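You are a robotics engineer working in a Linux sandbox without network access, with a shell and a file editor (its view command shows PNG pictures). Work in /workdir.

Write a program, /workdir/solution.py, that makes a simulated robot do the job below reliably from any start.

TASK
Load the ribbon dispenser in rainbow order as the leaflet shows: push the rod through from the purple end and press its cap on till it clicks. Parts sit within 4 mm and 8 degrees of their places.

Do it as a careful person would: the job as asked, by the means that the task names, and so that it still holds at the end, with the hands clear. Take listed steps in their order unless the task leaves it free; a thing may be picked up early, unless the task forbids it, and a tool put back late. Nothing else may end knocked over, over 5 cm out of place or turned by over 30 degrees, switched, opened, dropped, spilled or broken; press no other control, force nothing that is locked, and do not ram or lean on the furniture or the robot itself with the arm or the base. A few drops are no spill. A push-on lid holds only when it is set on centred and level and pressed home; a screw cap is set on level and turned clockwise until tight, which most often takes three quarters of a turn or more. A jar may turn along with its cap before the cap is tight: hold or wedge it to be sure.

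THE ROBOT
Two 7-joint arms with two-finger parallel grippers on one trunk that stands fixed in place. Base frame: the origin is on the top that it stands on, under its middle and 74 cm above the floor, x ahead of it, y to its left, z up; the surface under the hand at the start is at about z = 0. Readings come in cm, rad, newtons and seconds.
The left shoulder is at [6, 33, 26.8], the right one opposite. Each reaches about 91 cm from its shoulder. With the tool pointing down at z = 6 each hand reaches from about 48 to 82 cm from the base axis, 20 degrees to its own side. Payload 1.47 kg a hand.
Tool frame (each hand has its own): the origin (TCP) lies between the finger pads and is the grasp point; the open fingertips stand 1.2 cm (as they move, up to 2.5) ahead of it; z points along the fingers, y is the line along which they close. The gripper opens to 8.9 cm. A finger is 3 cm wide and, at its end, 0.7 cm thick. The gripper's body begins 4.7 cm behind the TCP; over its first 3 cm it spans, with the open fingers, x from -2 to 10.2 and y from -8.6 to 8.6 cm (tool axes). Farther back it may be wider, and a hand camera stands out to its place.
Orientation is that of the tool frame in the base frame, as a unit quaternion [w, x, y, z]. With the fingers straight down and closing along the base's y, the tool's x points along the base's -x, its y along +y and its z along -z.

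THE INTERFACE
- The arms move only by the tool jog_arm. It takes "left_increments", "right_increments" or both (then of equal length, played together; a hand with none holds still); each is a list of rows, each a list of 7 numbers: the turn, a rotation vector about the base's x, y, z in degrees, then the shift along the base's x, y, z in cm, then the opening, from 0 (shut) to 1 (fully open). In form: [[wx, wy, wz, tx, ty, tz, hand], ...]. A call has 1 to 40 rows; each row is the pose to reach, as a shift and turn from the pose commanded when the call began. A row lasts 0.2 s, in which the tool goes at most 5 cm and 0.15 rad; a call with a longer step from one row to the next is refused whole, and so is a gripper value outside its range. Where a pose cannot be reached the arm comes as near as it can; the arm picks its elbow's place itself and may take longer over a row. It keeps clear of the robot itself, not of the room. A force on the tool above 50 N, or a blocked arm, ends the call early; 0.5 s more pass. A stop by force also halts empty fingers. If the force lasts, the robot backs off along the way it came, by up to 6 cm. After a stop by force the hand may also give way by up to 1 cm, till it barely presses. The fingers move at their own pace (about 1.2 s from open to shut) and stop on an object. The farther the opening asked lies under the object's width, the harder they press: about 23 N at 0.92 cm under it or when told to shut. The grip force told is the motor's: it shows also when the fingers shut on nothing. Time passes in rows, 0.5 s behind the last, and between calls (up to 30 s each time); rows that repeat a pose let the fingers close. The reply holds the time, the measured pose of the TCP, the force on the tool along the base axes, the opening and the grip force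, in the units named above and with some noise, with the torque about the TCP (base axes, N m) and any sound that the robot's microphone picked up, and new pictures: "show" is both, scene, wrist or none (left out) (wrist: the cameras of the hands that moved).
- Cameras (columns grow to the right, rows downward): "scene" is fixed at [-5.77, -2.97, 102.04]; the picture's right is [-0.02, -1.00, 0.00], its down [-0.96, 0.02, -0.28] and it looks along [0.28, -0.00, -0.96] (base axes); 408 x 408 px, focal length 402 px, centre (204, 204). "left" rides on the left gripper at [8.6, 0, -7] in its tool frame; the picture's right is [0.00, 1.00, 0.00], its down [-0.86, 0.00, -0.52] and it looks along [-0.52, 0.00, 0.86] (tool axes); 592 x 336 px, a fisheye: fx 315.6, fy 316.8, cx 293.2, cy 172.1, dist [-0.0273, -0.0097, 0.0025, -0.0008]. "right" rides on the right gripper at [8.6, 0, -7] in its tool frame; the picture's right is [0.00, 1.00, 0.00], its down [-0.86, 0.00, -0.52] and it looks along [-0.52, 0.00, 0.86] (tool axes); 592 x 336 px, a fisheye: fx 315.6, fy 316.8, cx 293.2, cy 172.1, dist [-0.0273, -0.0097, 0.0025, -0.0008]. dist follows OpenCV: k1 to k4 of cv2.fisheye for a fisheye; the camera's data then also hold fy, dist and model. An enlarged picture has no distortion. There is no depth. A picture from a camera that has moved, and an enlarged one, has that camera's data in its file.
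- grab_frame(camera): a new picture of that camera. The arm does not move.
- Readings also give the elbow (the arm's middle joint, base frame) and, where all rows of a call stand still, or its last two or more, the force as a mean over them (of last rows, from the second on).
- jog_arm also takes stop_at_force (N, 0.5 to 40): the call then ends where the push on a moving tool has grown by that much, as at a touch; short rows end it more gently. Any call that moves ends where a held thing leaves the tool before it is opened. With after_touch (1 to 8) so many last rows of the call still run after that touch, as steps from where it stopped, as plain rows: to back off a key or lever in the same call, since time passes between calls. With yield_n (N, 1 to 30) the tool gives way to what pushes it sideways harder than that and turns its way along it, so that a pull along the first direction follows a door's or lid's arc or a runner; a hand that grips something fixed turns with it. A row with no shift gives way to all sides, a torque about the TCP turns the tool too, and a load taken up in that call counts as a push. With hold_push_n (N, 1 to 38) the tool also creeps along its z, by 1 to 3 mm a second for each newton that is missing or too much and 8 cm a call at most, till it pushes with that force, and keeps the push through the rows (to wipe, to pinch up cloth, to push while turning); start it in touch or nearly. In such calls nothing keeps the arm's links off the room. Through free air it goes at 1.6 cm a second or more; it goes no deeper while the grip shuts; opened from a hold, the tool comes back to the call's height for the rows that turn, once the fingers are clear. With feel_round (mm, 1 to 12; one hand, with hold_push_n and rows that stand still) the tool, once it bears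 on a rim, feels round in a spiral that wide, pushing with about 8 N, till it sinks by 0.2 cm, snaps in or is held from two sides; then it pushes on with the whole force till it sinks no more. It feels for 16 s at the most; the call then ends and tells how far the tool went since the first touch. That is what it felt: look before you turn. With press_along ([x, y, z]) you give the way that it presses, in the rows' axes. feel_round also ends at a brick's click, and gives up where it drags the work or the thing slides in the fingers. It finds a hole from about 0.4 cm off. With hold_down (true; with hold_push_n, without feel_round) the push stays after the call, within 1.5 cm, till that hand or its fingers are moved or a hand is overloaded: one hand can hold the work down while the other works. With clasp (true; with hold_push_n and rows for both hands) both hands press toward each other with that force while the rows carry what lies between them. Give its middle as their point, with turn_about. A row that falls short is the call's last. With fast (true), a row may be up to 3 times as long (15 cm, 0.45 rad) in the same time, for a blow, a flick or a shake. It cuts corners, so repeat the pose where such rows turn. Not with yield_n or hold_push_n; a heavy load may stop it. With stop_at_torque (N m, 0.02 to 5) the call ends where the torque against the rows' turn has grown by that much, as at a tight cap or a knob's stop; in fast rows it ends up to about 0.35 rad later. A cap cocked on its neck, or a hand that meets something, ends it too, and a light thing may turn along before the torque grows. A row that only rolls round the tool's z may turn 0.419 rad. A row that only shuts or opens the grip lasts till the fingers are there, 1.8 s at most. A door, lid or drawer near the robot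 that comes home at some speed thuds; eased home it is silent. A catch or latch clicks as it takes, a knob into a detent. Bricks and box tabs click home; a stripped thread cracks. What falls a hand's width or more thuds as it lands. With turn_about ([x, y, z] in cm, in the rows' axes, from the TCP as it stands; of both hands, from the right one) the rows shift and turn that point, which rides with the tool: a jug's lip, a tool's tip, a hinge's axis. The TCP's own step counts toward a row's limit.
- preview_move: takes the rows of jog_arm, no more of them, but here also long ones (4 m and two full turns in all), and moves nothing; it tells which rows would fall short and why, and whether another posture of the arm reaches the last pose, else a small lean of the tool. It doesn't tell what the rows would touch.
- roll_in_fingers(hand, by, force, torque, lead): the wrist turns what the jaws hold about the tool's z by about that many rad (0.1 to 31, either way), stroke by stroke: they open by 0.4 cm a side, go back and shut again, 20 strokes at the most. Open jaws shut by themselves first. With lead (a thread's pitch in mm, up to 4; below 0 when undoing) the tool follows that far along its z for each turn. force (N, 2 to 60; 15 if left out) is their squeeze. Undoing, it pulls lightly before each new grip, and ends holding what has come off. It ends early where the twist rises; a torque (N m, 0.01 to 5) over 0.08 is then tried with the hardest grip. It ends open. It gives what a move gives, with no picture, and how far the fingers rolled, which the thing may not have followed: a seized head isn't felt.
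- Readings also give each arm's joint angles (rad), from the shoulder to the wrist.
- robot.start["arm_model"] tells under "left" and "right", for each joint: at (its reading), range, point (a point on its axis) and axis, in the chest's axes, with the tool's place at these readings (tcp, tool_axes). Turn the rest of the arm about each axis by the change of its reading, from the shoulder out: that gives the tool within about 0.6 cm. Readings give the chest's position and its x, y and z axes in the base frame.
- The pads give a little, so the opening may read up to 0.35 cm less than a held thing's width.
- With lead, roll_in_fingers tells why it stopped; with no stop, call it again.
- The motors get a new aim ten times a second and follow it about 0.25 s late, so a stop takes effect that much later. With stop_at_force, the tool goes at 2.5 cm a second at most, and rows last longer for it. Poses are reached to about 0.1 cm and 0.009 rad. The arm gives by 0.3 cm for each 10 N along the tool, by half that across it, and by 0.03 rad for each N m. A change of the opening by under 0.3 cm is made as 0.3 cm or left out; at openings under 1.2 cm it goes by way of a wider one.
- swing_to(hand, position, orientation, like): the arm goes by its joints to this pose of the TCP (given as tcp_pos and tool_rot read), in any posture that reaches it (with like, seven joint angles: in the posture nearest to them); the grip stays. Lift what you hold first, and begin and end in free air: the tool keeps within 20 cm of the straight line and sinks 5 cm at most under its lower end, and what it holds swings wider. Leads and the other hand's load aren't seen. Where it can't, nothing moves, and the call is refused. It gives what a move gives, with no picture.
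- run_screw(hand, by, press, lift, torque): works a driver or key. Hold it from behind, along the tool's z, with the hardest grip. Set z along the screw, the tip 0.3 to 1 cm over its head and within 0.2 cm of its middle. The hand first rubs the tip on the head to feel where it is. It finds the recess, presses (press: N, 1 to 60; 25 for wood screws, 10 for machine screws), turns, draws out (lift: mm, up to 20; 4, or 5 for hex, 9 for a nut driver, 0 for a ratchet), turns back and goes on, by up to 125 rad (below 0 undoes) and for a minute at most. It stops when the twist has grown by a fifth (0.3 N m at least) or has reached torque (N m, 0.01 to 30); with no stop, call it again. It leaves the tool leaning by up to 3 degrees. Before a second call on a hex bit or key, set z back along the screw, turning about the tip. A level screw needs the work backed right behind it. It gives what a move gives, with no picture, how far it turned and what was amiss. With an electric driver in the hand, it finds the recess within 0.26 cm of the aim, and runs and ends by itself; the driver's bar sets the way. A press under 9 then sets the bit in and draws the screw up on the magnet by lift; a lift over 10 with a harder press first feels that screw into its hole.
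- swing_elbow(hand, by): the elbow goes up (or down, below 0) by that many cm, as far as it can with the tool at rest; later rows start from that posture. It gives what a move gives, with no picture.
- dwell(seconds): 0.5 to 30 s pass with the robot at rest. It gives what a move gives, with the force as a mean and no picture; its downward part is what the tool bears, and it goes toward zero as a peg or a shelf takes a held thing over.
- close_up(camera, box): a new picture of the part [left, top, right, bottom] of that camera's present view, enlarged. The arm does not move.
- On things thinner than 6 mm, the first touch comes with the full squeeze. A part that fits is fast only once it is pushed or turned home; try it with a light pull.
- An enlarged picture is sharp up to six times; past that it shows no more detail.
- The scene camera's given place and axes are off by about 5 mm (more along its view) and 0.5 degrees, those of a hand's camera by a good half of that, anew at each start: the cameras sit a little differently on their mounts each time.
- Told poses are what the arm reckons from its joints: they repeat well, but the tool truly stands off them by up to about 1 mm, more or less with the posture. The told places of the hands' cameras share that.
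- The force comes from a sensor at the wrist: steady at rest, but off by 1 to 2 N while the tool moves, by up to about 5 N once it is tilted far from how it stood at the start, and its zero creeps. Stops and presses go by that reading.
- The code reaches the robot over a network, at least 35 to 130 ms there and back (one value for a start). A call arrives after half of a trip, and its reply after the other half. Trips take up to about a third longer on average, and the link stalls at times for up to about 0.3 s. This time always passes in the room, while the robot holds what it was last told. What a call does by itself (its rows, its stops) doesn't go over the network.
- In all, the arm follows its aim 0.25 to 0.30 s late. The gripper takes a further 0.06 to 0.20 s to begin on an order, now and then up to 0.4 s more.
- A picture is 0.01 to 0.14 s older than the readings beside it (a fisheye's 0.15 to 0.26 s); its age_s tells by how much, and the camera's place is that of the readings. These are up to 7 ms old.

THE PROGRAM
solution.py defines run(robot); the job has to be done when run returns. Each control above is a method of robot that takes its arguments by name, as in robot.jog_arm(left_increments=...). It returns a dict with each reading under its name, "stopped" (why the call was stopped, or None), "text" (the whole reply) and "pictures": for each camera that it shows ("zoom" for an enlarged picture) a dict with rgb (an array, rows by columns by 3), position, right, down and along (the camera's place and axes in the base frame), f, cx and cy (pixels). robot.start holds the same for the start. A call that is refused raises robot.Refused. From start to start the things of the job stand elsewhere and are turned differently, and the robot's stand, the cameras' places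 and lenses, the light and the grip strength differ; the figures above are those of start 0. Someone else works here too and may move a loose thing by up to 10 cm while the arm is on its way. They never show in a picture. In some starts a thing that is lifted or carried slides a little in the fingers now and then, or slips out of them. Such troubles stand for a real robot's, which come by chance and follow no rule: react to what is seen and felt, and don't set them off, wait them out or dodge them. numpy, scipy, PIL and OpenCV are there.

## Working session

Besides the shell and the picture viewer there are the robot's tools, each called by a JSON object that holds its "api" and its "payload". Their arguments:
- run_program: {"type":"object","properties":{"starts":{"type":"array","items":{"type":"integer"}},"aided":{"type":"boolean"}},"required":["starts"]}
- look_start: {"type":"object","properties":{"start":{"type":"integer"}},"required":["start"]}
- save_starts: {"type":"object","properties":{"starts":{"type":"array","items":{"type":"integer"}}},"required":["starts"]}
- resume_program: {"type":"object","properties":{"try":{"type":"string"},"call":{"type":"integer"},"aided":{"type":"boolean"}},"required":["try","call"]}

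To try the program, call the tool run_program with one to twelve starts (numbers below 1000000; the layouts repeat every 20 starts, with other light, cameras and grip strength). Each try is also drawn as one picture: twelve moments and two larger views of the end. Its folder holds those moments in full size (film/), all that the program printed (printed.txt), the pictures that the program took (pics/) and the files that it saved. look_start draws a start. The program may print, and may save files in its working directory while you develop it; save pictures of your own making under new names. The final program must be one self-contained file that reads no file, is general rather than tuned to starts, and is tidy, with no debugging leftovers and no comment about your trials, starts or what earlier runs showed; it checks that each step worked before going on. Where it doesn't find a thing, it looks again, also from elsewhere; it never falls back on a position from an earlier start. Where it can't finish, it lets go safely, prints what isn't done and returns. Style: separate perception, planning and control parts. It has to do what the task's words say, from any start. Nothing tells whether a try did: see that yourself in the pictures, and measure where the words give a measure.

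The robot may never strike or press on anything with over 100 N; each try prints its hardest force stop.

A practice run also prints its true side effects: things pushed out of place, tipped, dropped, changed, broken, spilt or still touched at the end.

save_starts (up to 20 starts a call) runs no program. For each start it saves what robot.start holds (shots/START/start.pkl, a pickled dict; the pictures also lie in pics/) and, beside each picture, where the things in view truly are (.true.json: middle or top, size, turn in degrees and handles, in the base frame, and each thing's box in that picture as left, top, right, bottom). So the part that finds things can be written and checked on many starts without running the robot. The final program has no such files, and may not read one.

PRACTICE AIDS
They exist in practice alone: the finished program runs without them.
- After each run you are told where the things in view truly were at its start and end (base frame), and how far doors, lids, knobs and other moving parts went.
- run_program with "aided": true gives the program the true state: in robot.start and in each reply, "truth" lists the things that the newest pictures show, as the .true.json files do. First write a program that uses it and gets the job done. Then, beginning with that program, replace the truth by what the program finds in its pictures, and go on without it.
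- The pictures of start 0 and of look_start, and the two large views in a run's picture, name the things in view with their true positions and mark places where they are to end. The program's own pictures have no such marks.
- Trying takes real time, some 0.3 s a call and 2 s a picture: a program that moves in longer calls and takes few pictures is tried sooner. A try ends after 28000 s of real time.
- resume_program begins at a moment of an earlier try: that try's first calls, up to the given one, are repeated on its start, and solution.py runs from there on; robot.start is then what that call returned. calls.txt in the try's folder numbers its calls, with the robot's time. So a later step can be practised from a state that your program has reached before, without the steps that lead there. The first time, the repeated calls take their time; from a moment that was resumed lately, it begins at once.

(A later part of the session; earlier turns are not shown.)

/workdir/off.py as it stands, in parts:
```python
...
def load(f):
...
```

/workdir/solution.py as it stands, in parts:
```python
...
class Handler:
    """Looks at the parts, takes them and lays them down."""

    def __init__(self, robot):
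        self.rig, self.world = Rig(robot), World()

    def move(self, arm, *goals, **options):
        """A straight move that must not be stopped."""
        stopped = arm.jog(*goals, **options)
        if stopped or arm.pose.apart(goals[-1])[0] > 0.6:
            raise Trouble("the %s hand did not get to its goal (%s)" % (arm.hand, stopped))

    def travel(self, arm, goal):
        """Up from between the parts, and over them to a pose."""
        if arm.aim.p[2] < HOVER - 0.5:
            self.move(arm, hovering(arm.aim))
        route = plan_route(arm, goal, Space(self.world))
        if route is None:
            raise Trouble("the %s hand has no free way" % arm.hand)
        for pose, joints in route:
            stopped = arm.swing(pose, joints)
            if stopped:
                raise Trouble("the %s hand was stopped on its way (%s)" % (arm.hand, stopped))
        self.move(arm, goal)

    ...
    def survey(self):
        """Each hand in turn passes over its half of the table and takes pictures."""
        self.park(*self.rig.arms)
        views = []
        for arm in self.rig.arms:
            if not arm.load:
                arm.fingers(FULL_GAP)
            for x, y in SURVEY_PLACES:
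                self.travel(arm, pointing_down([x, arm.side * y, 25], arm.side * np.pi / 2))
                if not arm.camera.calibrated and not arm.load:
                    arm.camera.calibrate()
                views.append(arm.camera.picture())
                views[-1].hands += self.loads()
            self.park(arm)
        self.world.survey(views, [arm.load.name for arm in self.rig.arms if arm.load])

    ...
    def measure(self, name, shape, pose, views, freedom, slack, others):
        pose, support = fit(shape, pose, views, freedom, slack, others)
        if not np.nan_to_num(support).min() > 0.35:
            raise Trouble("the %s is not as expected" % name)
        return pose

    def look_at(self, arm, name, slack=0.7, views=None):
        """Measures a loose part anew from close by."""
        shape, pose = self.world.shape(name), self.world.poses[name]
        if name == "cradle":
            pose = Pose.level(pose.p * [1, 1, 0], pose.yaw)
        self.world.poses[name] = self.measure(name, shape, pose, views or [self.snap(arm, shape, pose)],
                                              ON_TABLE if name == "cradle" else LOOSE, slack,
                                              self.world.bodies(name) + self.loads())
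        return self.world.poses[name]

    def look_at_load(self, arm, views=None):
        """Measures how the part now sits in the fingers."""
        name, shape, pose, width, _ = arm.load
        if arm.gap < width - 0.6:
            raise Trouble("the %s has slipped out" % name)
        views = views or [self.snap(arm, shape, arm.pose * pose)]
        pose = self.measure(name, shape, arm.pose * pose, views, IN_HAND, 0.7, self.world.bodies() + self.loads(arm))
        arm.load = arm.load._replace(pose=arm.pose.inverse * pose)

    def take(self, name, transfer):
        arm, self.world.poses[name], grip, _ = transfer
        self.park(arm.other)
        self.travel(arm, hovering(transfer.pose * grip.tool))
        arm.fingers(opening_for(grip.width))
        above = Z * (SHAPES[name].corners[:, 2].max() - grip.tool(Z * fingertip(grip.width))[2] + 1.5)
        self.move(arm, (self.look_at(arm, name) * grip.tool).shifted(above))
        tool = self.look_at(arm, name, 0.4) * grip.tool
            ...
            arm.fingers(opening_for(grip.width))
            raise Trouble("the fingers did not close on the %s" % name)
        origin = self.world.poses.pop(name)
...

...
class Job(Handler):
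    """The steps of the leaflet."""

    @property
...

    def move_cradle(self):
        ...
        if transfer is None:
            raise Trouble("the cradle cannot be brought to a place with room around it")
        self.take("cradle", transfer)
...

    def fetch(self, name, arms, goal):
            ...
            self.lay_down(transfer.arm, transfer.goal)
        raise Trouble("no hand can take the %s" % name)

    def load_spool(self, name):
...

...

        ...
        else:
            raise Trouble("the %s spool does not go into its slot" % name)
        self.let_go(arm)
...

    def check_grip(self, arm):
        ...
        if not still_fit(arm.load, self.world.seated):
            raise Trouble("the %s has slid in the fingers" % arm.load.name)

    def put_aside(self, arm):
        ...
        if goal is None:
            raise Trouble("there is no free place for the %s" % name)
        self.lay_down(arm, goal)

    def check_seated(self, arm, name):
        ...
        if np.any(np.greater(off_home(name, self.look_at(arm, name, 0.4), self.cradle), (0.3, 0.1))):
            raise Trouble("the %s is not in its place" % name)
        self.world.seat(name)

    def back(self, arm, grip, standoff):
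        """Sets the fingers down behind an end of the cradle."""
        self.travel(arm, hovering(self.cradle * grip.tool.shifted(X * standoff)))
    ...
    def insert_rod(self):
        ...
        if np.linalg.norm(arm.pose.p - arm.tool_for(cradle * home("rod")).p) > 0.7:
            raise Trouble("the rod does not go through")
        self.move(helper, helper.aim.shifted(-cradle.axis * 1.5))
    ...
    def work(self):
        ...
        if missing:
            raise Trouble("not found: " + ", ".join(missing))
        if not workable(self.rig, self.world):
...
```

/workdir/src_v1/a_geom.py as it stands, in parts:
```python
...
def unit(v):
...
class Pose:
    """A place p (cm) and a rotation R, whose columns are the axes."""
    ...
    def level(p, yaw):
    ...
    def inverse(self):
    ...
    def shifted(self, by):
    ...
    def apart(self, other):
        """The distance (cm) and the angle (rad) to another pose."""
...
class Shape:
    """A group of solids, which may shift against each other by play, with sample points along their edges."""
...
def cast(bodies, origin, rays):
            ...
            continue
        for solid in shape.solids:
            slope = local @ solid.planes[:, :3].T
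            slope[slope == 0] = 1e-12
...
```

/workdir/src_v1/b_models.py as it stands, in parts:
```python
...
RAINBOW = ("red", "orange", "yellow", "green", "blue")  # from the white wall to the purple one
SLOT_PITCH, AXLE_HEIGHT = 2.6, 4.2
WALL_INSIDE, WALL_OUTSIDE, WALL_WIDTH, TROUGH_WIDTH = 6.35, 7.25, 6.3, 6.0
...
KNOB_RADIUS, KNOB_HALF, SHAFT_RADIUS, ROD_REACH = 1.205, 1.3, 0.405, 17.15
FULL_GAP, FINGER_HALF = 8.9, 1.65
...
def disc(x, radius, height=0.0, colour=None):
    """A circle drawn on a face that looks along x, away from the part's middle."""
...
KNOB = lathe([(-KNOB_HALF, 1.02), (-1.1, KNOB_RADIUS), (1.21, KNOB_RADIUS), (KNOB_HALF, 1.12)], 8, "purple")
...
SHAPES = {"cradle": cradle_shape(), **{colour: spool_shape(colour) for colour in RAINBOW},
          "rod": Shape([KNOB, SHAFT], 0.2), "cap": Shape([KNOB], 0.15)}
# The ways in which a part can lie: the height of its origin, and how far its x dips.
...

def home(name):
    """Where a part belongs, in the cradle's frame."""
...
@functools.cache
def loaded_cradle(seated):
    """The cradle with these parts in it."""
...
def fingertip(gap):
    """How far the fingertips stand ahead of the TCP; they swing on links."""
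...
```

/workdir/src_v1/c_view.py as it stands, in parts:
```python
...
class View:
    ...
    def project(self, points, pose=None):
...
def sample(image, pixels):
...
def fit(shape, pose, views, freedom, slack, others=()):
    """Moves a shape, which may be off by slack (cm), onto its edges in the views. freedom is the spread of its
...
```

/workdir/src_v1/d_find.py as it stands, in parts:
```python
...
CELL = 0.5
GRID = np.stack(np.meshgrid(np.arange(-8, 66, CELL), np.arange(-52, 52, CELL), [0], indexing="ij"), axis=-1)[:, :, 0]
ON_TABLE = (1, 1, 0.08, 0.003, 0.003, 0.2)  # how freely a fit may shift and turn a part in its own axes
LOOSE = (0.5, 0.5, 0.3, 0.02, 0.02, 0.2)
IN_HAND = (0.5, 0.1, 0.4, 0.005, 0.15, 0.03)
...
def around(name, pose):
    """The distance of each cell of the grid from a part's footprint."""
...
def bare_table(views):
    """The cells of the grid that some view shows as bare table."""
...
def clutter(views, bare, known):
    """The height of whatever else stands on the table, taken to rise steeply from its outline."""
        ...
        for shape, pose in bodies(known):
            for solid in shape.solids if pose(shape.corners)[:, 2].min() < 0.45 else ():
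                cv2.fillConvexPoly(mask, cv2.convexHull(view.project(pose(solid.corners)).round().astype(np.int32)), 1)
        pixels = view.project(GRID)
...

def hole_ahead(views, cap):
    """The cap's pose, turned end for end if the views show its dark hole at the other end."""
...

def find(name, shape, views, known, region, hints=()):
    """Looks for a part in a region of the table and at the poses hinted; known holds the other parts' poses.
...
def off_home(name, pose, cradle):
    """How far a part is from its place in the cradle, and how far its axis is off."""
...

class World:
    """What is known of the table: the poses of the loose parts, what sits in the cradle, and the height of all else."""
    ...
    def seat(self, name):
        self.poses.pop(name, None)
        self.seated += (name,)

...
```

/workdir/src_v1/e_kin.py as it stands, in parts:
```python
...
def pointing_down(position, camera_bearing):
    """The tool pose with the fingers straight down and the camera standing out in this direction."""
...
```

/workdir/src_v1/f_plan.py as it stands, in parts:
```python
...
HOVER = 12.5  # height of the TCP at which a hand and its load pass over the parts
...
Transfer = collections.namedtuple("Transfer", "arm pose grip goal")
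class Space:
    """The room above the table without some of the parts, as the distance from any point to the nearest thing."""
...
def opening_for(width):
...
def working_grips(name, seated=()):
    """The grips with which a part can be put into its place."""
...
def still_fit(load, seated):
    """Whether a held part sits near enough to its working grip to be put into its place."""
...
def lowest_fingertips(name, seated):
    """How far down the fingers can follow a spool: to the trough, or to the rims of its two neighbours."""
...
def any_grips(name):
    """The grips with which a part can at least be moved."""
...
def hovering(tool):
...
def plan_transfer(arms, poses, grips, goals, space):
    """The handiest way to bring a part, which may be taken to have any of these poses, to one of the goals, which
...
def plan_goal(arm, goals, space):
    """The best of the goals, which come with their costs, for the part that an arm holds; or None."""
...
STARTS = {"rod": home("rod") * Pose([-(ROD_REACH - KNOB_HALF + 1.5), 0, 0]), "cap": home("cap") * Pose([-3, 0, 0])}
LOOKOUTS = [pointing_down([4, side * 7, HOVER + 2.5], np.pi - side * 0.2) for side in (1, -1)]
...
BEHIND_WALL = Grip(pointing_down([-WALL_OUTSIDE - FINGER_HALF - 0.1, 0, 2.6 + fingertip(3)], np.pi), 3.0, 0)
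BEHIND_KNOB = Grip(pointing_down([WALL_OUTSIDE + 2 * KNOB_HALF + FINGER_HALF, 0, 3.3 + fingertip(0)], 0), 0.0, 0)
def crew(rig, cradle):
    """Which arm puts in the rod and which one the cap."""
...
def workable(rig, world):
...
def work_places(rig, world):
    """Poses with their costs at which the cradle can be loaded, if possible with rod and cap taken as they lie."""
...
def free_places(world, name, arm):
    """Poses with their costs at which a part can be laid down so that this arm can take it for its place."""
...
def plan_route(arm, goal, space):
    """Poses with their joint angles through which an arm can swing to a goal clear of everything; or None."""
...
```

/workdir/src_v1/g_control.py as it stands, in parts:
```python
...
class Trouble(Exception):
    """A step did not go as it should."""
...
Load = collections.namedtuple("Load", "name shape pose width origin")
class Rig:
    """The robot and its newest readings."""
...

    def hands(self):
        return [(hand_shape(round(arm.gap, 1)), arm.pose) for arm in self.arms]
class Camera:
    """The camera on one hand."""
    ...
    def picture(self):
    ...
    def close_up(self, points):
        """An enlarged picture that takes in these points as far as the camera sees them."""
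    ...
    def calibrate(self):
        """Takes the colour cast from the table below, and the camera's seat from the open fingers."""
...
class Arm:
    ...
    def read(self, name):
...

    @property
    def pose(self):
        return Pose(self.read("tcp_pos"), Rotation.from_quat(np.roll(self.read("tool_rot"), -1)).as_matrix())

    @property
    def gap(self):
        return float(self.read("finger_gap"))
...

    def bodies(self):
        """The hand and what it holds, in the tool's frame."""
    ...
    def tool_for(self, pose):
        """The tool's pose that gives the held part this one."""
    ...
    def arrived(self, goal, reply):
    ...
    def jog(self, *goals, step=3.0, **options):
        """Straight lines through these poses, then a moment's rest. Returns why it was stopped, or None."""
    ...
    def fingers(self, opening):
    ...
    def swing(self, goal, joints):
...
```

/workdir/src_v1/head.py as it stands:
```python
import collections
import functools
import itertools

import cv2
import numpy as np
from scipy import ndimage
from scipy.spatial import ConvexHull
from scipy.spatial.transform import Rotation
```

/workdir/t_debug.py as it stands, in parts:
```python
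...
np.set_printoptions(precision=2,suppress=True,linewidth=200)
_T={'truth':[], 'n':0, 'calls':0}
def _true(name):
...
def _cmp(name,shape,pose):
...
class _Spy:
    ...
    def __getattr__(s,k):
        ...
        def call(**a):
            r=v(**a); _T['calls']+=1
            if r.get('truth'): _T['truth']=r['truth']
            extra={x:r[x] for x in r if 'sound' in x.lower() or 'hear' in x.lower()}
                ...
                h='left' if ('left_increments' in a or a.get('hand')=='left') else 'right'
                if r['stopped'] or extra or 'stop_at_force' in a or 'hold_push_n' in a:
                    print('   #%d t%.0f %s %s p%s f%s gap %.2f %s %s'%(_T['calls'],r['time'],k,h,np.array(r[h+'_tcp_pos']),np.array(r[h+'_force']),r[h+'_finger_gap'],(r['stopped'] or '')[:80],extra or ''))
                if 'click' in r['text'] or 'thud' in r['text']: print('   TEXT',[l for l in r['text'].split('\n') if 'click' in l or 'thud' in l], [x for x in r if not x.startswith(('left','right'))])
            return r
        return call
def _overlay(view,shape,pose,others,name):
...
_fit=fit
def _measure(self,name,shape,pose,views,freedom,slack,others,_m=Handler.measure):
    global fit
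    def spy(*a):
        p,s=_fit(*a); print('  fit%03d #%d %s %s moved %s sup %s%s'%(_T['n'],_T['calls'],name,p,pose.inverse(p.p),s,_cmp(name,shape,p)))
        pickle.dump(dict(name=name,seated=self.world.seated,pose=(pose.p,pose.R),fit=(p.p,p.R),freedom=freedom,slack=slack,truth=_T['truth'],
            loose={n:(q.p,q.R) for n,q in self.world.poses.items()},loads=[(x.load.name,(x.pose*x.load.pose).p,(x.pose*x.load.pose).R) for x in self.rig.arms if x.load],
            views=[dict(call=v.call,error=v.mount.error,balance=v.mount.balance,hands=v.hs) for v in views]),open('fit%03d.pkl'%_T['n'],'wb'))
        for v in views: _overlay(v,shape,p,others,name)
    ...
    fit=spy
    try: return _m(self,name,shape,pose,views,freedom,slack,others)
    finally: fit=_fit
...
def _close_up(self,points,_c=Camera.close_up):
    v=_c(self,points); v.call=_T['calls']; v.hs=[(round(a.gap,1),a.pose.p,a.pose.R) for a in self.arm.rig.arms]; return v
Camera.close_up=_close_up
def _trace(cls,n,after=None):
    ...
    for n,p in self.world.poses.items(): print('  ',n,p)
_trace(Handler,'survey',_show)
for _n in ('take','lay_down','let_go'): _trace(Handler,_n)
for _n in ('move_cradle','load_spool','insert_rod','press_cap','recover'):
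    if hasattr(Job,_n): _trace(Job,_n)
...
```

```bash
cd /workdir; python3 - <<'E'
def sub(f,a,b,c=1):
    s=open(f).read(); assert a in s,(f,a); open(f,'w').write(s.replace(a,b,c))
def between(f,a,b,new):
    s=open(f).read(); i=s.index(a); j=s.index(b,i) if b else len(s); open(f,'w').write(s[:i]+new+s[j:])
sub('src/b_models.py','''"cap": Shape([KNOB], 0.15)}''','''"cap": Shape([KNOB, disc(KNOB_HALF, 0.64, colour="purple")], 0.15)}''')
sub('src/b_models.py','''def home(name):''','''# How far rod and cap travel from where they first catch to where they belong.
TRAVEL = {"rod": ROD_REACH - KNOB_HALF, "cap": ROD_REACH - KNOB_HALF - 2 * WALL_OUTSIDE}
END_FOR_END = Pose.level([0, 0, 0], np.pi)


def home(name):''')
between('src/d_find.py','def hole_ahead','def find(','''def end_contrast(view, cap):
    """Which end of the cap faces the view (1, -1, or 0 for neither), and how even that face looks, from 0 to 1."""
    ring = np.array([[0, r * np.sin(a), r * np.cos(a)] for r in (0.15, 0.35, 0.55, 0.75) for a in np.arange(12) * np.pi / 6])
    for end in (1, -1):
        face = X * end * KNOB_HALF
        if end * cap.axis @ unit(view.pose.p - cap(face)) > 0.2:
            dark, bright = np.percentile(sample(view.hsv[..., 2], view.project(cap(face + ring))), [10, 90])
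            return end, dark / (bright + 1e-3)
    return 0, 1


def cap_is_backwards(view, cap):
    """Whether a close view shows the hole where the cap's back should be, or the other way round."""
    end, evenness = end_contrast(view, cap)
    return end == (-1 if evenness < 0.72 else 1)


''')
between('src/d_find.py','class World:',None,'''def way_to_go(name, pose, cradle):
    """How far the rod or the cap is short of its place if it has caught on the rod's line, else None."""
    local = (cradle * home(name)).inverse(pose.p)
    return -local[0] if np.hypot(*local[1:]) < 0.8 and -0.7 < -local[0] < TRAVEL[name] + 0.3 else None


class World:
    """What is known of the table: the poses of the loose parts, what sits in the cradle, and the height of all else."""

    def __init__(self):
        self.poses, self.seated, self.clutter = {}, (), np.zeros(GRID.shape[:2])
        self.ceiling = np.full(GRID.shape[:2], np.inf)

    @property
    def missing(self):
        return [name for name in SHAPES if name not in (*self.poses, *self.seated)]

    def shape(self, name):
        return loaded_cradle(self.seated) if name == "cradle" else SHAPES[name]

    def bodies(self, but=None):
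        return [(self.shape(name), pose) for name, pose in self.poses.items() if name != but]

    def seat(self, name):
        self.poses.pop(name, None)
        self.seated += (name,)

    def unseat(self, name):
        self.seated = tuple(other for other in self.seated if other != name)
        self.poses[name] = self.poses["cradle"] * home(name)

    def caught(self, name):
        """Whether the rod or the cap hangs part of the way in."""
        return (name in TRAVEL and {name, "cradle"} <= self.poses.keys()
                and way_to_go(name, self.poses[name], self.poses["cradle"]) is not None)

    def on_a_rest(self, name):
        return (name in self.poses and not self.caught(name)
                and self.poses[name](SHAPES[name].corners)[:, 2].min() > 0.45)

    def survey(self, views):
        """Finds all parts anew; earlier poses only serve as hints."""
        bare, found = bare_table(views), {}
        region = (ndimage.distance_transform_edt(~bare) * CELL < 5) & (GRID[..., 0] > 3)
        for name in SHAPES:
            hints = [self.poses[name]] if name in self.poses else []
            if "cradle" in found:
                hints += [found["cradle"] * home(name) * Pose(-X * short) for short in np.arange(TRAVEL.get(name, 1))]
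            pose = find(name, self.shape(name), views, found, region, hints)
            if pose is not None:
                found[name] = pose
        self.poses, self.seated = dict(found), ()
        for name in filter(self.caught, found):
            self.poses[name] = found["cradle"] * home(name) * Pose(-X * way_to_go(name, found[name], found["cradle"]))
        for name in found.keys() - {"cradle"} if "cradle" in found else ():
            if np.all(np.less(off_home(name, self.poses[name], found["cradle"]), (0.4 if name in TRAVEL else 0.6, 0.2))):
                self.seat(name)
        for name in filter(self.on_a_rest, found):
            self.ceiling[around(name, found[name]) < 3] = found[name].p[2] - 0.4
        unsupported = {name: pose for name, pose in found.items() if not self.on_a_rest(name)}
        self.clutter = np.minimum(clutter(views, bare, unsupported), self.ceiling)
''')
sub('src/d_find.py','''            for solid in shape.solids if pose(shape.corners)[:, 2].min() < 0.45 else ():
''','''            for solid in shape.solids:
''')
sub('src/b_models.py','def loaded_cradle(seated):','def loaded_cradle(seated):')
sub('src/d_find.py','''        self.seated += (name,)''','''        self.seated = tuple(other for other in SHAPES if other in (*self.seated, name))''')
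sub('src/g_control.py','''    def hands(self):''','''    def shift_both(self, shifts):
        """Moves both hands at once, each by its own short shift. Returns why it was stopped, or None."""
        rows = {arm.hand + "_increments": [[0, 0, 0, *(share * by).tolist(), arm.opening / FULL_GAP] for share in (0.5, 1, 1)]
                for arm, by in shifts.items()}
        reply = self.move("jog_arm", **rows)
        return [arm.arrived(arm.aim.shifted(by), reply) for arm, by in shifts.items()][0]

    def heard(self, sound):
        return sound in str(self.reading.get("heard"))

    def hands(self):''')
sub('src/g_control.py','''    @property
    def joints(self):''','''    @property
    def force(self):
        return self.read("force")

    @property
    def joints(self):''')
E
cat > src/h_task.py <<'E'
# ---------------------------------------------------------------- control: looking and handling

# Where a hand takes pictures, as x, y to its own side, and whether its camera looks inward (1) or outward (-1).
SURVEY_PLACES = ((33, 29, 1), (30, 14, 1), (33, 0, 1))
SEARCH_PLACES = ((48, 18, 1), (46, 22, -1), (30, 18, -1), (20, 6, 1))


class Handler:
    """Looks at the parts, takes them and lays them down."""

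    def __init__(self, robot):
        self.rig, self.world = Rig(robot), World()

    def move(self, arm, *goals, **options):
        """A straight move that must not be stopped."""
        stopped = arm.jog(*goals, **options)
        if stopped or arm.pose.apart(goals[-1])[0] > 0.6:
            raise Trouble("the %s hand did not get to its goal (%s)" % (arm.hand, stopped))

    def travel(self, arm, goal):
        """Up from between the parts, and over them to a pose."""
        if arm.aim.p[2] < HOVER - 0.5:
            self.move(arm, hovering(arm.aim))
        route = plan_route(arm, goal, Space(self.world))
        if route is None:
            raise Trouble("the %s hand has no free way" % arm.hand)
        for pose, joints in route:
            stopped = arm.swing(pose, joints)
            if stopped:
                raise Trouble("the %s hand was stopped on its way (%s)" % (arm.hand, stopped))
        self.move(arm, goal)

    def park(self, *arms):
        for arm in sorted(arms, key=lambda arm: arm.side * arm.aim.p[1]):
            if arm.aim.apart(arm.kinematics.parked)[0] > 1:
                self.travel(arm, arm.kinematics.parked)

    def pictures(self, places):
        """Each hand in turn passes over its half of the table and takes pictures."""
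        self.park(*self.rig.arms)
        views = []
        for arm in self.rig.arms:
            arm.fingers(FULL_GAP)
            for x, y, inward in places:
                self.travel(arm, pointing_down([x, arm.side * y, 25], inward * arm.side * np.pi / 2))
                if not arm.camera.calibrated:
                    arm.camera.calibrate()
                views.append(arm.camera.picture())
            self.park(arm)
        return views

    def survey(self):
        views = self.pictures(SURVEY_PLACES)
        self.world.survey(views)
        if self.world.missing:
            self.world.survey(views + self.pictures(SEARCH_PLACES))
        if self.world.missing:
            raise Trouble("not found: " + ", ".join(self.world.missing))

    def loads(self, but=None):
        return [(arm.load.shape, arm.pose * arm.load.pose) for arm in self.rig.arms if arm.load and arm is not but]

    def snap(self, arm, shape, pose):
        return arm.camera.close_up(pose(shape.middle + (shape.corners - shape.middle) * (1 + 1.2 / shape.radius)))

    def measure(self, name, shape, guesses, views, freedom, slack, others):
        """Fits a part to close views, from each guess in turn till one is borne out well."""
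        best, pose = 0.35, None
        for guess in guesses:
            fitted, support = fit(shape, guess, views, freedom, slack, others)
            if name == "cap" and cap_is_backwards(views[0], fitted):
                fitted, support = fit(shape, fitted * END_FOR_END, views, freedom, 0.3, others)
            if np.nan_to_num(support).min() > best:
                best, pose = np.nan_to_num(support).min(), fitted
            if best > 0.55:
                break
        if pose is None:
            raise Trouble("the %s is not as expected" % name)
        return pose

    def look_at(self, arm, name, slack=0.7, views=None):
        """Measures a loose part anew from close by."""
        shape, pose = self.world.shape(name), self.world.poses[name]
        if name == "cradle":
            pose = Pose.level(pose.p * [1, 1, 0], pose.yaw)
        self.world.poses[name] = self.measure(name, shape, [pose], views or [self.snap(arm, shape, pose)],
                                              ON_TABLE if name == "cradle" else LOOSE, slack,
                                              self.world.bodies(name) + self.loads())
        return self.world.poses[name]

    def look_at_load(self, arm, views=None):
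        """Measures how the part now sits in the fingers."""
        name, shape, pose, _, _ = arm.load
        if not arm.holding:
            raise Trouble("the %s has slipped out" % name)
        views = views or [self.snap(arm, shape, arm.pose * pose)]
        guesses = [arm.pose * pose.shifted(slide) for slide in (0, 0.6 * Z, -0.6 * Z, 0.6 * X, -0.6 * X)]
        pose = self.measure(name, shape, guesses, views, IN_HAND, 0.7, self.world.bodies() + self.loads(arm))
        arm.load = arm.load._replace(pose=arm.pose.inverse * pose)

    def approach(self, name, transfer):
        """Brings the open hand over a part. Returns whether the part lies the way round that was planned for."""
        arm, self.world.poses[name], grip, _ = transfer
        self.park(arm.other)
        self.travel(arm, hovering(transfer.pose * grip.tool))
        arm.fingers(opening_for(grip.width))
        return self.look_at(arm, name).axis @ transfer.pose.axis > 0

    def grasp(self, name, arm, grip):
        above = Z * (SHAPES[name].corners[:, 2].max() - grip.tool(Z * fingertip(grip.width))[2] + 1.5)
        planned = self.world.poses[name] * grip.tool
        self.move(arm, planned.shifted(above))
        tool = self.look_at(arm, name, 0.4) * grip.tool
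        if tool.apart(planned)[1] > 0.3:
            raise Trouble("the %s lies otherwise than it seemed" % name)
        self.move(arm, tool.shifted(above))
        self.move(arm, tool, stop_at_force=5)
        arm.fingers(grip.width - 1.2)
        if not -0.5 < arm.gap - grip.width < 0.3:
            arm.fingers(opening_for(grip.width))
            raise Trouble("the fingers did not close on the %s" % name)
        origin = self.world.poses.pop(name)
        in_hand = Pose(arm.pose.inverse(origin.p) * [1, 0, 1], grip.tool.R.T)
        arm.load = Load(name, self.world.shape(name), in_hand, grip.width, origin)

    def lift(self, arm):
        self.move(arm, arm.aim.shifted(Z * 2), step=0.7)
        self.move(arm, hovering(arm.aim), step=1.5)
        self.look_at_load(arm)

    def let_go(self, arm):
        name, _, pose, width, _ = arm.load
        self.world.poses[name], arm.load = arm.pose * pose, None
        arm.fingers(width + 1.1)
        self.move(arm, hovering(arm.aim), step=1.5)

    def lay_down(self, arm, goal):
        name = arm.load.name
        self.travel(arm, hovering(arm.tool_for(goal)))
        with contextlib.suppress(Trouble):  # the way down is felt, so the last measurement will do
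            self.look_at_load(arm)
        tool = arm.tool_for(goal)
        if not arm.jog(tool.shifted(Z * 0.8), stop_at_force=5):
            arm.jog(tool.shifted(Z * -0.3), step=0.1, stop_at_force=3)
        if not arm.holding or arm.pose.p[2] > tool.p[2] + 1.0:
            raise Trouble("the %s did not come down as it should" % name)
        self.let_go(arm)
        self.world.poses[name] = goal
        self.look_at(arm, name)


# ---------------------------------------------------------------- the job

LOADING_ORDER = ("red", "blue", "orange", "green", "yellow")  # the ends first, while the fingers have room
MOST_PRESS = 38.0


class Job(Handler):
    """The steps of the leaflet."""

    def __init__(self, robot):
        super().__init__(robot)
        self.work_place, self.clicked = None, False

    @property
    def cradle(self):
        return self.world.poses["cradle"]

    def place_cradle(self):
        """Sees to it that the cradle stands where both hands can work at its ends."""
        unmoved = self.work_place is not None and np.all(np.less(self.work_place.apart(self.cradle), (2.5, 0.15)))
        if unmoved or self.world.caught("rod") or workable(self.rig, self.world):
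            self.work_place = self.work_place if unmoved else self.cradle
            return
        transfer = plan_transfer(self.rig.arms, [self.cradle], working_grips("cradle"),
                                 work_places(self.rig, self.world), Space(self.world, taking="cradle"))
        if transfer is None:
            raise Trouble("the cradle cannot be brought to a place with room around it")
        self.approach("cradle", transfer)
        self.grasp("cradle", transfer.arm, transfer.grip)
        self.lift(transfer.arm)
        self.lay_down(transfer.arm, transfer.goal)
        self.work_place = self.cradle

    def fetch(self, name, arms, goal):
        """Gets a part into one of these hands, held so that it can go to the goal; if need be, it is first moved."""
        for _ in range(4):
            pose = self.world.poses[name]
            poses = [pose, pose * END_FOR_END] if name in RAINBOW else [pose]
            space = Space(self.world, ["cradle"] if name in RAINBOW else [], name)
            direct = plan_transfer(arms, poses, working_grips(name, self.world.seated), [(0, goal)], space)
            transfer = direct or plan_transfer(self.rig.arms, poses, any_grips(name),
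                                               free_places(self.world, name, arms[0]), Space(self.world, taking=name))
            if transfer is None:
                break
            if self.approach(name, transfer):
                self.grasp(name, transfer.arm, transfer.grip)
                self.lift(transfer.arm)
                if direct:
                    return transfer.arm
                self.lay_down(transfer.arm, transfer.goal)
        raise Trouble("no hand can take the %s" % name)

    def take_hold(self, name, arm):
        """Grips the rod or the cap where it hangs."""
        grip = working_grips(name)[0]
        if not self.approach(name, Transfer(arm, self.world.poses[name], grip, None)):
            raise Trouble("the %s hangs the wrong way round" % name)
        self.grasp(name, arm, grip)

    def check_grip(self, arm):
        self.look_at_load(arm)
        if not still_fit(arm.load, self.world.seated):
            raise Trouble("the %s has slid in the fingers" % arm.load.name)

    def check_seated(self, arm, name):
        self.look_at(arm, "cradle", 0.4)
        self.world.poses[name] = self.cradle * home(name)
        if np.any(np.greater(off_home(name, self.look_at(arm, name, 0.4), self.cradle), (0.3, 0.1))):
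            raise Trouble("the %s is not in its place" % name)
        self.world.seat(name)

    def load_spool(self, name):
        arm = self.fetch(name, self.rig.arms, self.cradle * home(name))
        tool = arm.tool_for(self.cradle * home(name))
        self.travel(arm, Pose([*self.cradle.p[:2], HOVER + 0.5], tool.R))
        self.look_at(arm, "cradle")
        inward = -0.4 * X * np.sign(home(name).p[0]) * (name in RAINBOW[::4])

        def tool_at(offset):
            return arm.tool_for(self.cradle * home(name).shifted(offset))

        self.move(arm, tool_at(inward + Z * 6.2))
        self.check_grip(arm)
        self.look_at(arm, "cradle", 0.3)
        lowest = max(-0.1, lowest_fingertips(name, self.world.seated) - tool_at(0)(Z * fingertip(arm.load.width))[2])
        self.move(arm, tool_at(inward + Z * 6.2))
        self.move(arm, tool_at(inward + Z * 2.8), stop_at_force=5)
        for miss in (0, 0.15, -0.15):
            self.move(arm, tool_at(X * miss + Z * 2.8))
            arm.jog(tool_at(X * miss + Z * lowest), step=0.2, stop_at_force=4)
            if arm.pose.p[2] < tool_at(Z * (lowest + 0.45)).p[2]:
                break
        else:
            raise Trouble("the %s spool does not go into its slot" % name)
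        self.let_go(arm)
        self.check_seated(arm, name)

    def back(self, arm, grip, standoff):
        """Sets the fingers down behind an end of the cradle."""
        self.travel(arm, hovering(self.cradle * grip.tool.shifted(X * standoff)))
        arm.fingers(grip.width)
        self.look_at(arm, "cradle")
        self.move(arm, self.cradle * grip.tool.shifted(X * standoff + Z * 4))
        self.move(arm, self.cradle * grip.tool.shifted(X * standoff), stop_at_force=5)
        arm.jog(self.cradle * grip.tool, step=0.2, stop_at_force=3)

    def line_up_rod(self, arm, helper):
        """Brings the rod's tip before its hole, as the other hand's camera sees the two from both sides."""
        self.fetch("rod", [arm], self.cradle * STARTS["rod"])
        self.travel(arm, hovering(arm.tool_for(self.cradle * STARTS["rod"])))
        self.check_grip(arm)
        self.travel(helper, self.cradle * LOOKOUTS[0])
        self.look_at(helper, "cradle")
        self.move(arm, hovering(arm.tool_for(self.cradle * STARTS["rod"])))
        self.move(arm, arm.tool_for(self.cradle * STARTS["rod"]), stop_at_force=5)
        cradle_views, rod_views = [], []
        for lookout in LOOKOUTS:
            self.move(helper, self.cradle * lookout)
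            cradle_views.append(self.snap(helper, self.world.shape("cradle"), self.cradle))
            rod_views.append(self.snap(helper, arm.load.shape, arm.pose * arm.load.pose))
        self.look_at(helper, "cradle", 0.4, cradle_views)
        self.look_at_load(arm, rod_views)
        self.move(arm, arm.tool_for(self.cradle * STARTS["rod"]))

    def insert_rod(self):
        arm, helper = crew(self.rig, self.cradle).values()
        if self.world.caught("rod"):
            self.take_hold("rod", arm)
        else:
            self.line_up_rod(arm, helper)
        goal = arm.tool_for(self.cradle * home("rod"))
        self.back(helper, BEHIND_WALL, -0.6)
        arm.jog(goal.shifted(-self.cradle.axis * 0.6), step=0.6, stop_at_force=10)
        if not arm.holding or arm.pose.apart(goal)[0] > 0.7:
            raise Trouble("the rod does not go through")
        self.move(helper, helper.aim.shifted(-self.cradle.axis * 1.5))
        self.let_go(arm)
        self.move(helper, hovering(helper.aim))
        self.check_seated(arm, "rod")

    def squeeze(self, arm, helper):
        """The hands close in on each other step by step till the cap clicks or the force gets too high."""
        axis, starts = self.cradle.axis, (arm.aim, helper.aim)
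        rest = arm.force
        for _ in range(16):
            stopped = self.rig.shift_both({arm: 0.2 * axis, helper: -0.2 * axis})
            self.clicked = self.clicked or self.rig.heard("click")
            if stopped or self.clicked or (rest - arm.force) @ axis > MOST_PRESS:
                break
        self.rig.shift_both({hand: hand.pose.p - hand.aim.p for hand in self.rig.arms})

    def press_cap(self):
        helper, arm = crew(self.rig, self.cradle).values()
        if self.world.caught("cap"):
            self.take_hold("cap", arm)
            self.back(helper, BEHIND_KNOB, 1.0)
        else:
            self.fetch("cap", [arm], self.cradle * STARTS["cap"])
            self.travel(arm, hovering(arm.tool_for(self.cradle * STARTS["cap"])))
            self.back(helper, BEHIND_KNOB, 1.0)
            self.look_at(arm, "cradle")
            self.move(arm, arm.tool_for(self.cradle * STARTS["cap"]), stop_at_force=5)
            self.look_at(arm, "cradle", 0.3)
            self.check_grip(arm)
            self.move(arm, arm.tool_for(self.cradle * STARTS["cap"]))
            arm.jog(arm.tool_for(self.cradle * home("cap")), step=0.15, stop_at_force=5)
            self.clicked = self.rig.heard("click")
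        self.squeeze(arm, helper)
        if not self.clicked:
            raise Trouble("the cap does not click")
        self.move(helper, helper.aim.shifted(self.cradle.axis * 1.0))
        self.let_go(arm)
        self.move(helper, hovering(helper.aim))
        self.check_seated(arm, "cap")

    def work(self):
        if "cap" in self.world.seated and not self.clicked:
            self.world.unseat("cap")
        if "cap" not in self.world.seated:
            self.place_cradle()
        for name in LOADING_ORDER:
            if name not in self.world.seated:
                self.load_spool(name)
        if "rod" not in self.world.seated:
            self.insert_rod()
        if "cap" not in self.world.seated:
            self.press_cap()

    def draw_out(self, arm):
        """Takes the held rod or cap back out along the rod's line; if it holds fast, it is let go there."""
        name = arm.load.name
        short = way_to_go(name, arm.pose * arm.load.pose, self.cradle)
        if short is not None and (self.clicked or arm.jog(
                arm.aim * Pose(arm.load.pose.R @ X * (short - TRAVEL[name] - 1.5)), step=0.6, stop_at_force=10)):
            self.let_go(arm)

    def put_back(self, arm):
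        """Lays the held part down where it came from, or else on a free place."""
        name, origin = arm.load.name, arm.load.origin
        arm.load = arm.load._replace(origin=None)
        if origin is None or origin.p[2] > AXLE_HEIGHT + 0.3 or name in TRAVEL and origin.p[2] > 3:
            places = work_places(self.rig, self.world) if name == "cradle" else free_places(self.world, name, arm)
            origin = plan_goal(arm, places, Space(self.world))
        if origin is None:
            raise Trouble("there is no free place for the %s" % name)
        self.lay_down(arm, origin)

    def free_hands(self):
        """Whatever went wrong, leaves both hands empty and parked."""
        for arm in self.rig.arms:
            if arm.load and not arm.holding:
                arm.load = None
            if arm.load and arm.load.name in TRAVEL:
                self.draw_out(arm)
        for arm in sorted(self.rig.arms, key=lambda arm: bool(arm.load)):
            if arm.load:
                self.park(arm.other)
                self.put_back(arm)
        self.park(*self.rig.arms)


def run(robot):
    job = Job(robot)
    for _ in range(10):
        try:
            job.free_hands()
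            job.survey()
            job.work()
            job.free_hands()
            print("The dispenser is loaded.")
            return
        except Trouble as trouble:
            print("Trouble: %s." % trouble)
    with contextlib.suppress(Trouble):
        job.free_hands()
    print("Not done:", ", ".join(name for name in SHAPES if name != "cradle" and name not in job.world.seated))
E
python3 - <<'E'
def sub(f,a,b,c=1):
    s=open(f).read(); assert a in s,(f,a); open(f,'w').write(s.replace(a,b,c))
sub('/workdir/src/head.py','import functools','import contextlib\nimport functools')
sub('/workdir/src/g_control.py','''    def bodies(self):''','''    @property
    def holding(self):
        return self.load is not None and self.gap > self.load.width - 0.6

    def bodies(self):''')
f='/workdir/t_debug.py'
sub(f,'def _measure(self,name,shape,pose,views,freedom,slack,others,_m=Handler.measure):','def _measure(self,name,shape,guesses,views,freedom,slack,others,_m=Handler.measure):')
sub(f,"p,s=_fit(*a); print('  fit%03d #%d %s %s moved %s sup %s%s'%(_T['n'],_T['calls'],name,p,pose.inverse(p.p),s,_cmp(name,shape,p)))",
 "pose=a[1]; p,s=_fit(*a); print('  fit%03d #%d %s %s moved %s sup %s%s%s'%(_T['n'],_T['calls'],name,p,pose.inverse(p.p),s,_cmp(name,shape,p),' end %d %.2f'%end_contrast(views[0],p) if name=='cap' else ''))")
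sub(f,"return _m(self,name,shape,pose,views","return _m(self,name,shape,guesses,views")
sub(f,"dict(call=v.call,","dict(call=v.call,zoom=v.zoom,")
sub(f,"v.call=_T['calls'];","v.call=_T['calls']; v.zoom=_T['zoom']-1;")
sub(f,"_T={'truth':[], 'n':0, 'calls':0}","_T={'truth':[], 'n':0, 'calls':0, 'zoom':0}")
sub(f,"r=v(**a); _T['calls']+=1","r=v(**a); _T['calls']+=1; _T['zoom']+=k=='close_up'")
sub(f,"if r['stopped'] or extra or","""if 'left_increments' in a and 'right_increments' in a: print('   #%d both'%_T['calls'],*['%s f%s'%(np.array(r[x+'_tcp_pos']),np.array(r[x+'_force'])) for x in ('left','right')],extra or '',r['stopped'] or '')
                elif r['stopped'] or extra or""")
sub(f,"                if 'click' in r['text'] or 'thud' in r['text']: print('   TEXT',[l for l in r['text'].split('\\n') if 'click' in l or 'thud' in l], [x for x in r if not x.startswith(('left','right'))])\n","")
sub(f,"for _n in ('take','lay_down','let_go')","for _n in ('approach','lay_down','let_go')")
sub(f,"('move_cradle','load_spool','insert_rod','press_cap','recover')","('place_cradle','load_spool','insert_rod','press_cap','put_back','draw_out')")
sub(f,"_trace(Handler,'survey',_show)","""def _survey(self,views,_s=World.survey):
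    print('#%d cpu%.0f survey %d'%(_T['calls'],time.process_time(),len(views))); _s(self,views)
    print('  seated',self.seated,'missing',self.missing)
    for n,p in self.poses.items(): print('  ',n,p)
    pickle.dump(dict(poses={n:(q.p,q.R) for n,q in self.poses.items()},seated=self.seated,clutter=self.clutter.astype(np.float32),ceiling=self.ceiling.astype(np.float32),
        views=[dict(pic=v.pic,error=v.mount.error,balance=v.mount.balance,hands=v.hs) for v in views]),open('survey%03d.pkl'%_T['calls'],'wb'))
World.survey=_survey
def _picture(self,_c=Camera.picture):
    v=_c(self); v.pic=_T['pic']; v.hs=[(round(a.gap,1),a.pose.p,a.pose.R) for a in self.arm.rig.arms]; return v
Camera.picture=_picture""")
sub(f,"            if r.get('truth')","            if k=='grab_frame': _T['pic']=r['pictures'][a['camera']]\n            if r.get('truth')")
E
./mk.sh t_debug.py; grep -n "^33[0-9] \|^34[0-9] " runs/015_start3/calls.txt | head -12
```

```text
330:330 586.5 s jog_arm
331:331 588.1 s jog_arm
332:332 589.9 s jog_arm
333:333 591.4 s jog_arm
334:334 591.4 s close_up
335:335 591.9 s close_up
336:336 595.2 s swing_to
337:337 596.4 s jog_arm
338:338 599.8 s swing_to
339:339 601.6 s jog_arm
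340:340 603.3 s jog_arm
341:341 603.3 s close_up
```

{"api": "resume_program", "payload": {"try": "015_start3", "call": 335, "aided": true}}

```text
start 3: the program ran to its end; ended at 1752 s after 542 calls; force stops 0; side effects: none; picture: runs/016_start3/film.png
truly, at the start (base frame, cm): dispenser cradle middle [36.7, -25.4, 2.9], turned -141.0 degrees; red ribbon spool middle [33.6, 1.8, 4.2], turned -17.0 degrees; orange ribbon spool middle [38.1, 16.7, 4.2], turned -17.0 degrees; yellow ribbon spool middle [32.1, -3.2, 4.2], turned -17.0 degrees; green ribbon spool middle [36.6, 11.7, 4.2], turned -17.0 degrees; blue ribbon spool middle [35.1, 6.8, 4.2], turned -17.0 degrees; wooden rod middle [14.6, -0.6, 2.0], turned 93.0 degrees; purple end cap middle [24.4, 13.3, 1.2], turned 102.0 degrees; spool rest middle [35.1, 6.8, 1.8], turned -107.0 degrees; leaflet middle [60.4, 2.1, 13.3], turned -95.0 degrees; letter a block middle [43.5, -43.8, 1.4], turned -87.0 degrees; thumb nut middle [29.0, -43.5, 0.6], turned 0.0 degrees; letter o block middle [43.9, -49.0, 1.4], turned -94.0 degrees; rod rest middle [14.6, -1.0, 1.1], turned -87.0 degrees; letter k block middle [43.5, -54.2, 1.4], turned -90.0 degrees
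truly, at the end (base frame, cm): dispenser cradle middle [28.2, -24.0, 2.9], turned 90.0 degrees; red ribbon spool middle [28.2, -29.2, 4.2], turned -180.0 degrees; orange ribbon spool middle [28.2, -26.5, 4.2], turned -180.0 degrees; yellow ribbon spool middle [28.2, -23.9, 4.2], turned -180.0 degrees; green ribbon spool middle [28.1, -21.4, 4.2], turned -180.0 degrees; blue ribbon spool middle [28.1, -18.8, 4.2], turned -180.0 degrees; wooden rod middle [28.2, -23.2, 4.1], turned 0.0 degrees; purple end cap middle [25.7, 7.6, 1.2], turned 102.0 degrees; letter a block middle [43.5, -43.8, 1.4], turned -87.0 degrees; letter o block middle [43.9, -49.0, 1.4], turned -94.0 degrees; letter k block middle [43.5, -54.2, 1.4], turned -90.0 degrees; thumb nut middle [29.0, -43.5, 0.6], turned 0.0 degrees; leaflet middle [60.9, -62.0, 13.3], turned -90.0 degrees; stamp mount middle [33.5, -62.0, 2.0], turned -90.0 degrees; spool rest middle [35.0, 6.8, 1.8], turned -107.0 degrees; leaflet middle [60.4, 2.1, 13.3], turned -95.0 degrees
#47 Trouble: the right hand was stopped on its way (stopped (right hand): the held thing left the tool; the commanded pose is now the measured one).
#84 Trouble: the right hand did not get to its goal (stopped in row 5 (right hand): the held thing left the tool; the commanded pose is now the measured one).
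#159 Trouble: the cradle is not as expected.
#221 Trouble: the cradle is not as expected.
#283 Trouble: the cradle is not as expected.
#345 Trouble: the cradle is not as expected.
#353 Trouble: the cap did not come down as it should.
#404 Trouble: the cradle is not as expected.
#466 Trouble: the cradle is not as expected.
#528 Trouble: the cradle is not as expected.
#542 Not done: cap
```

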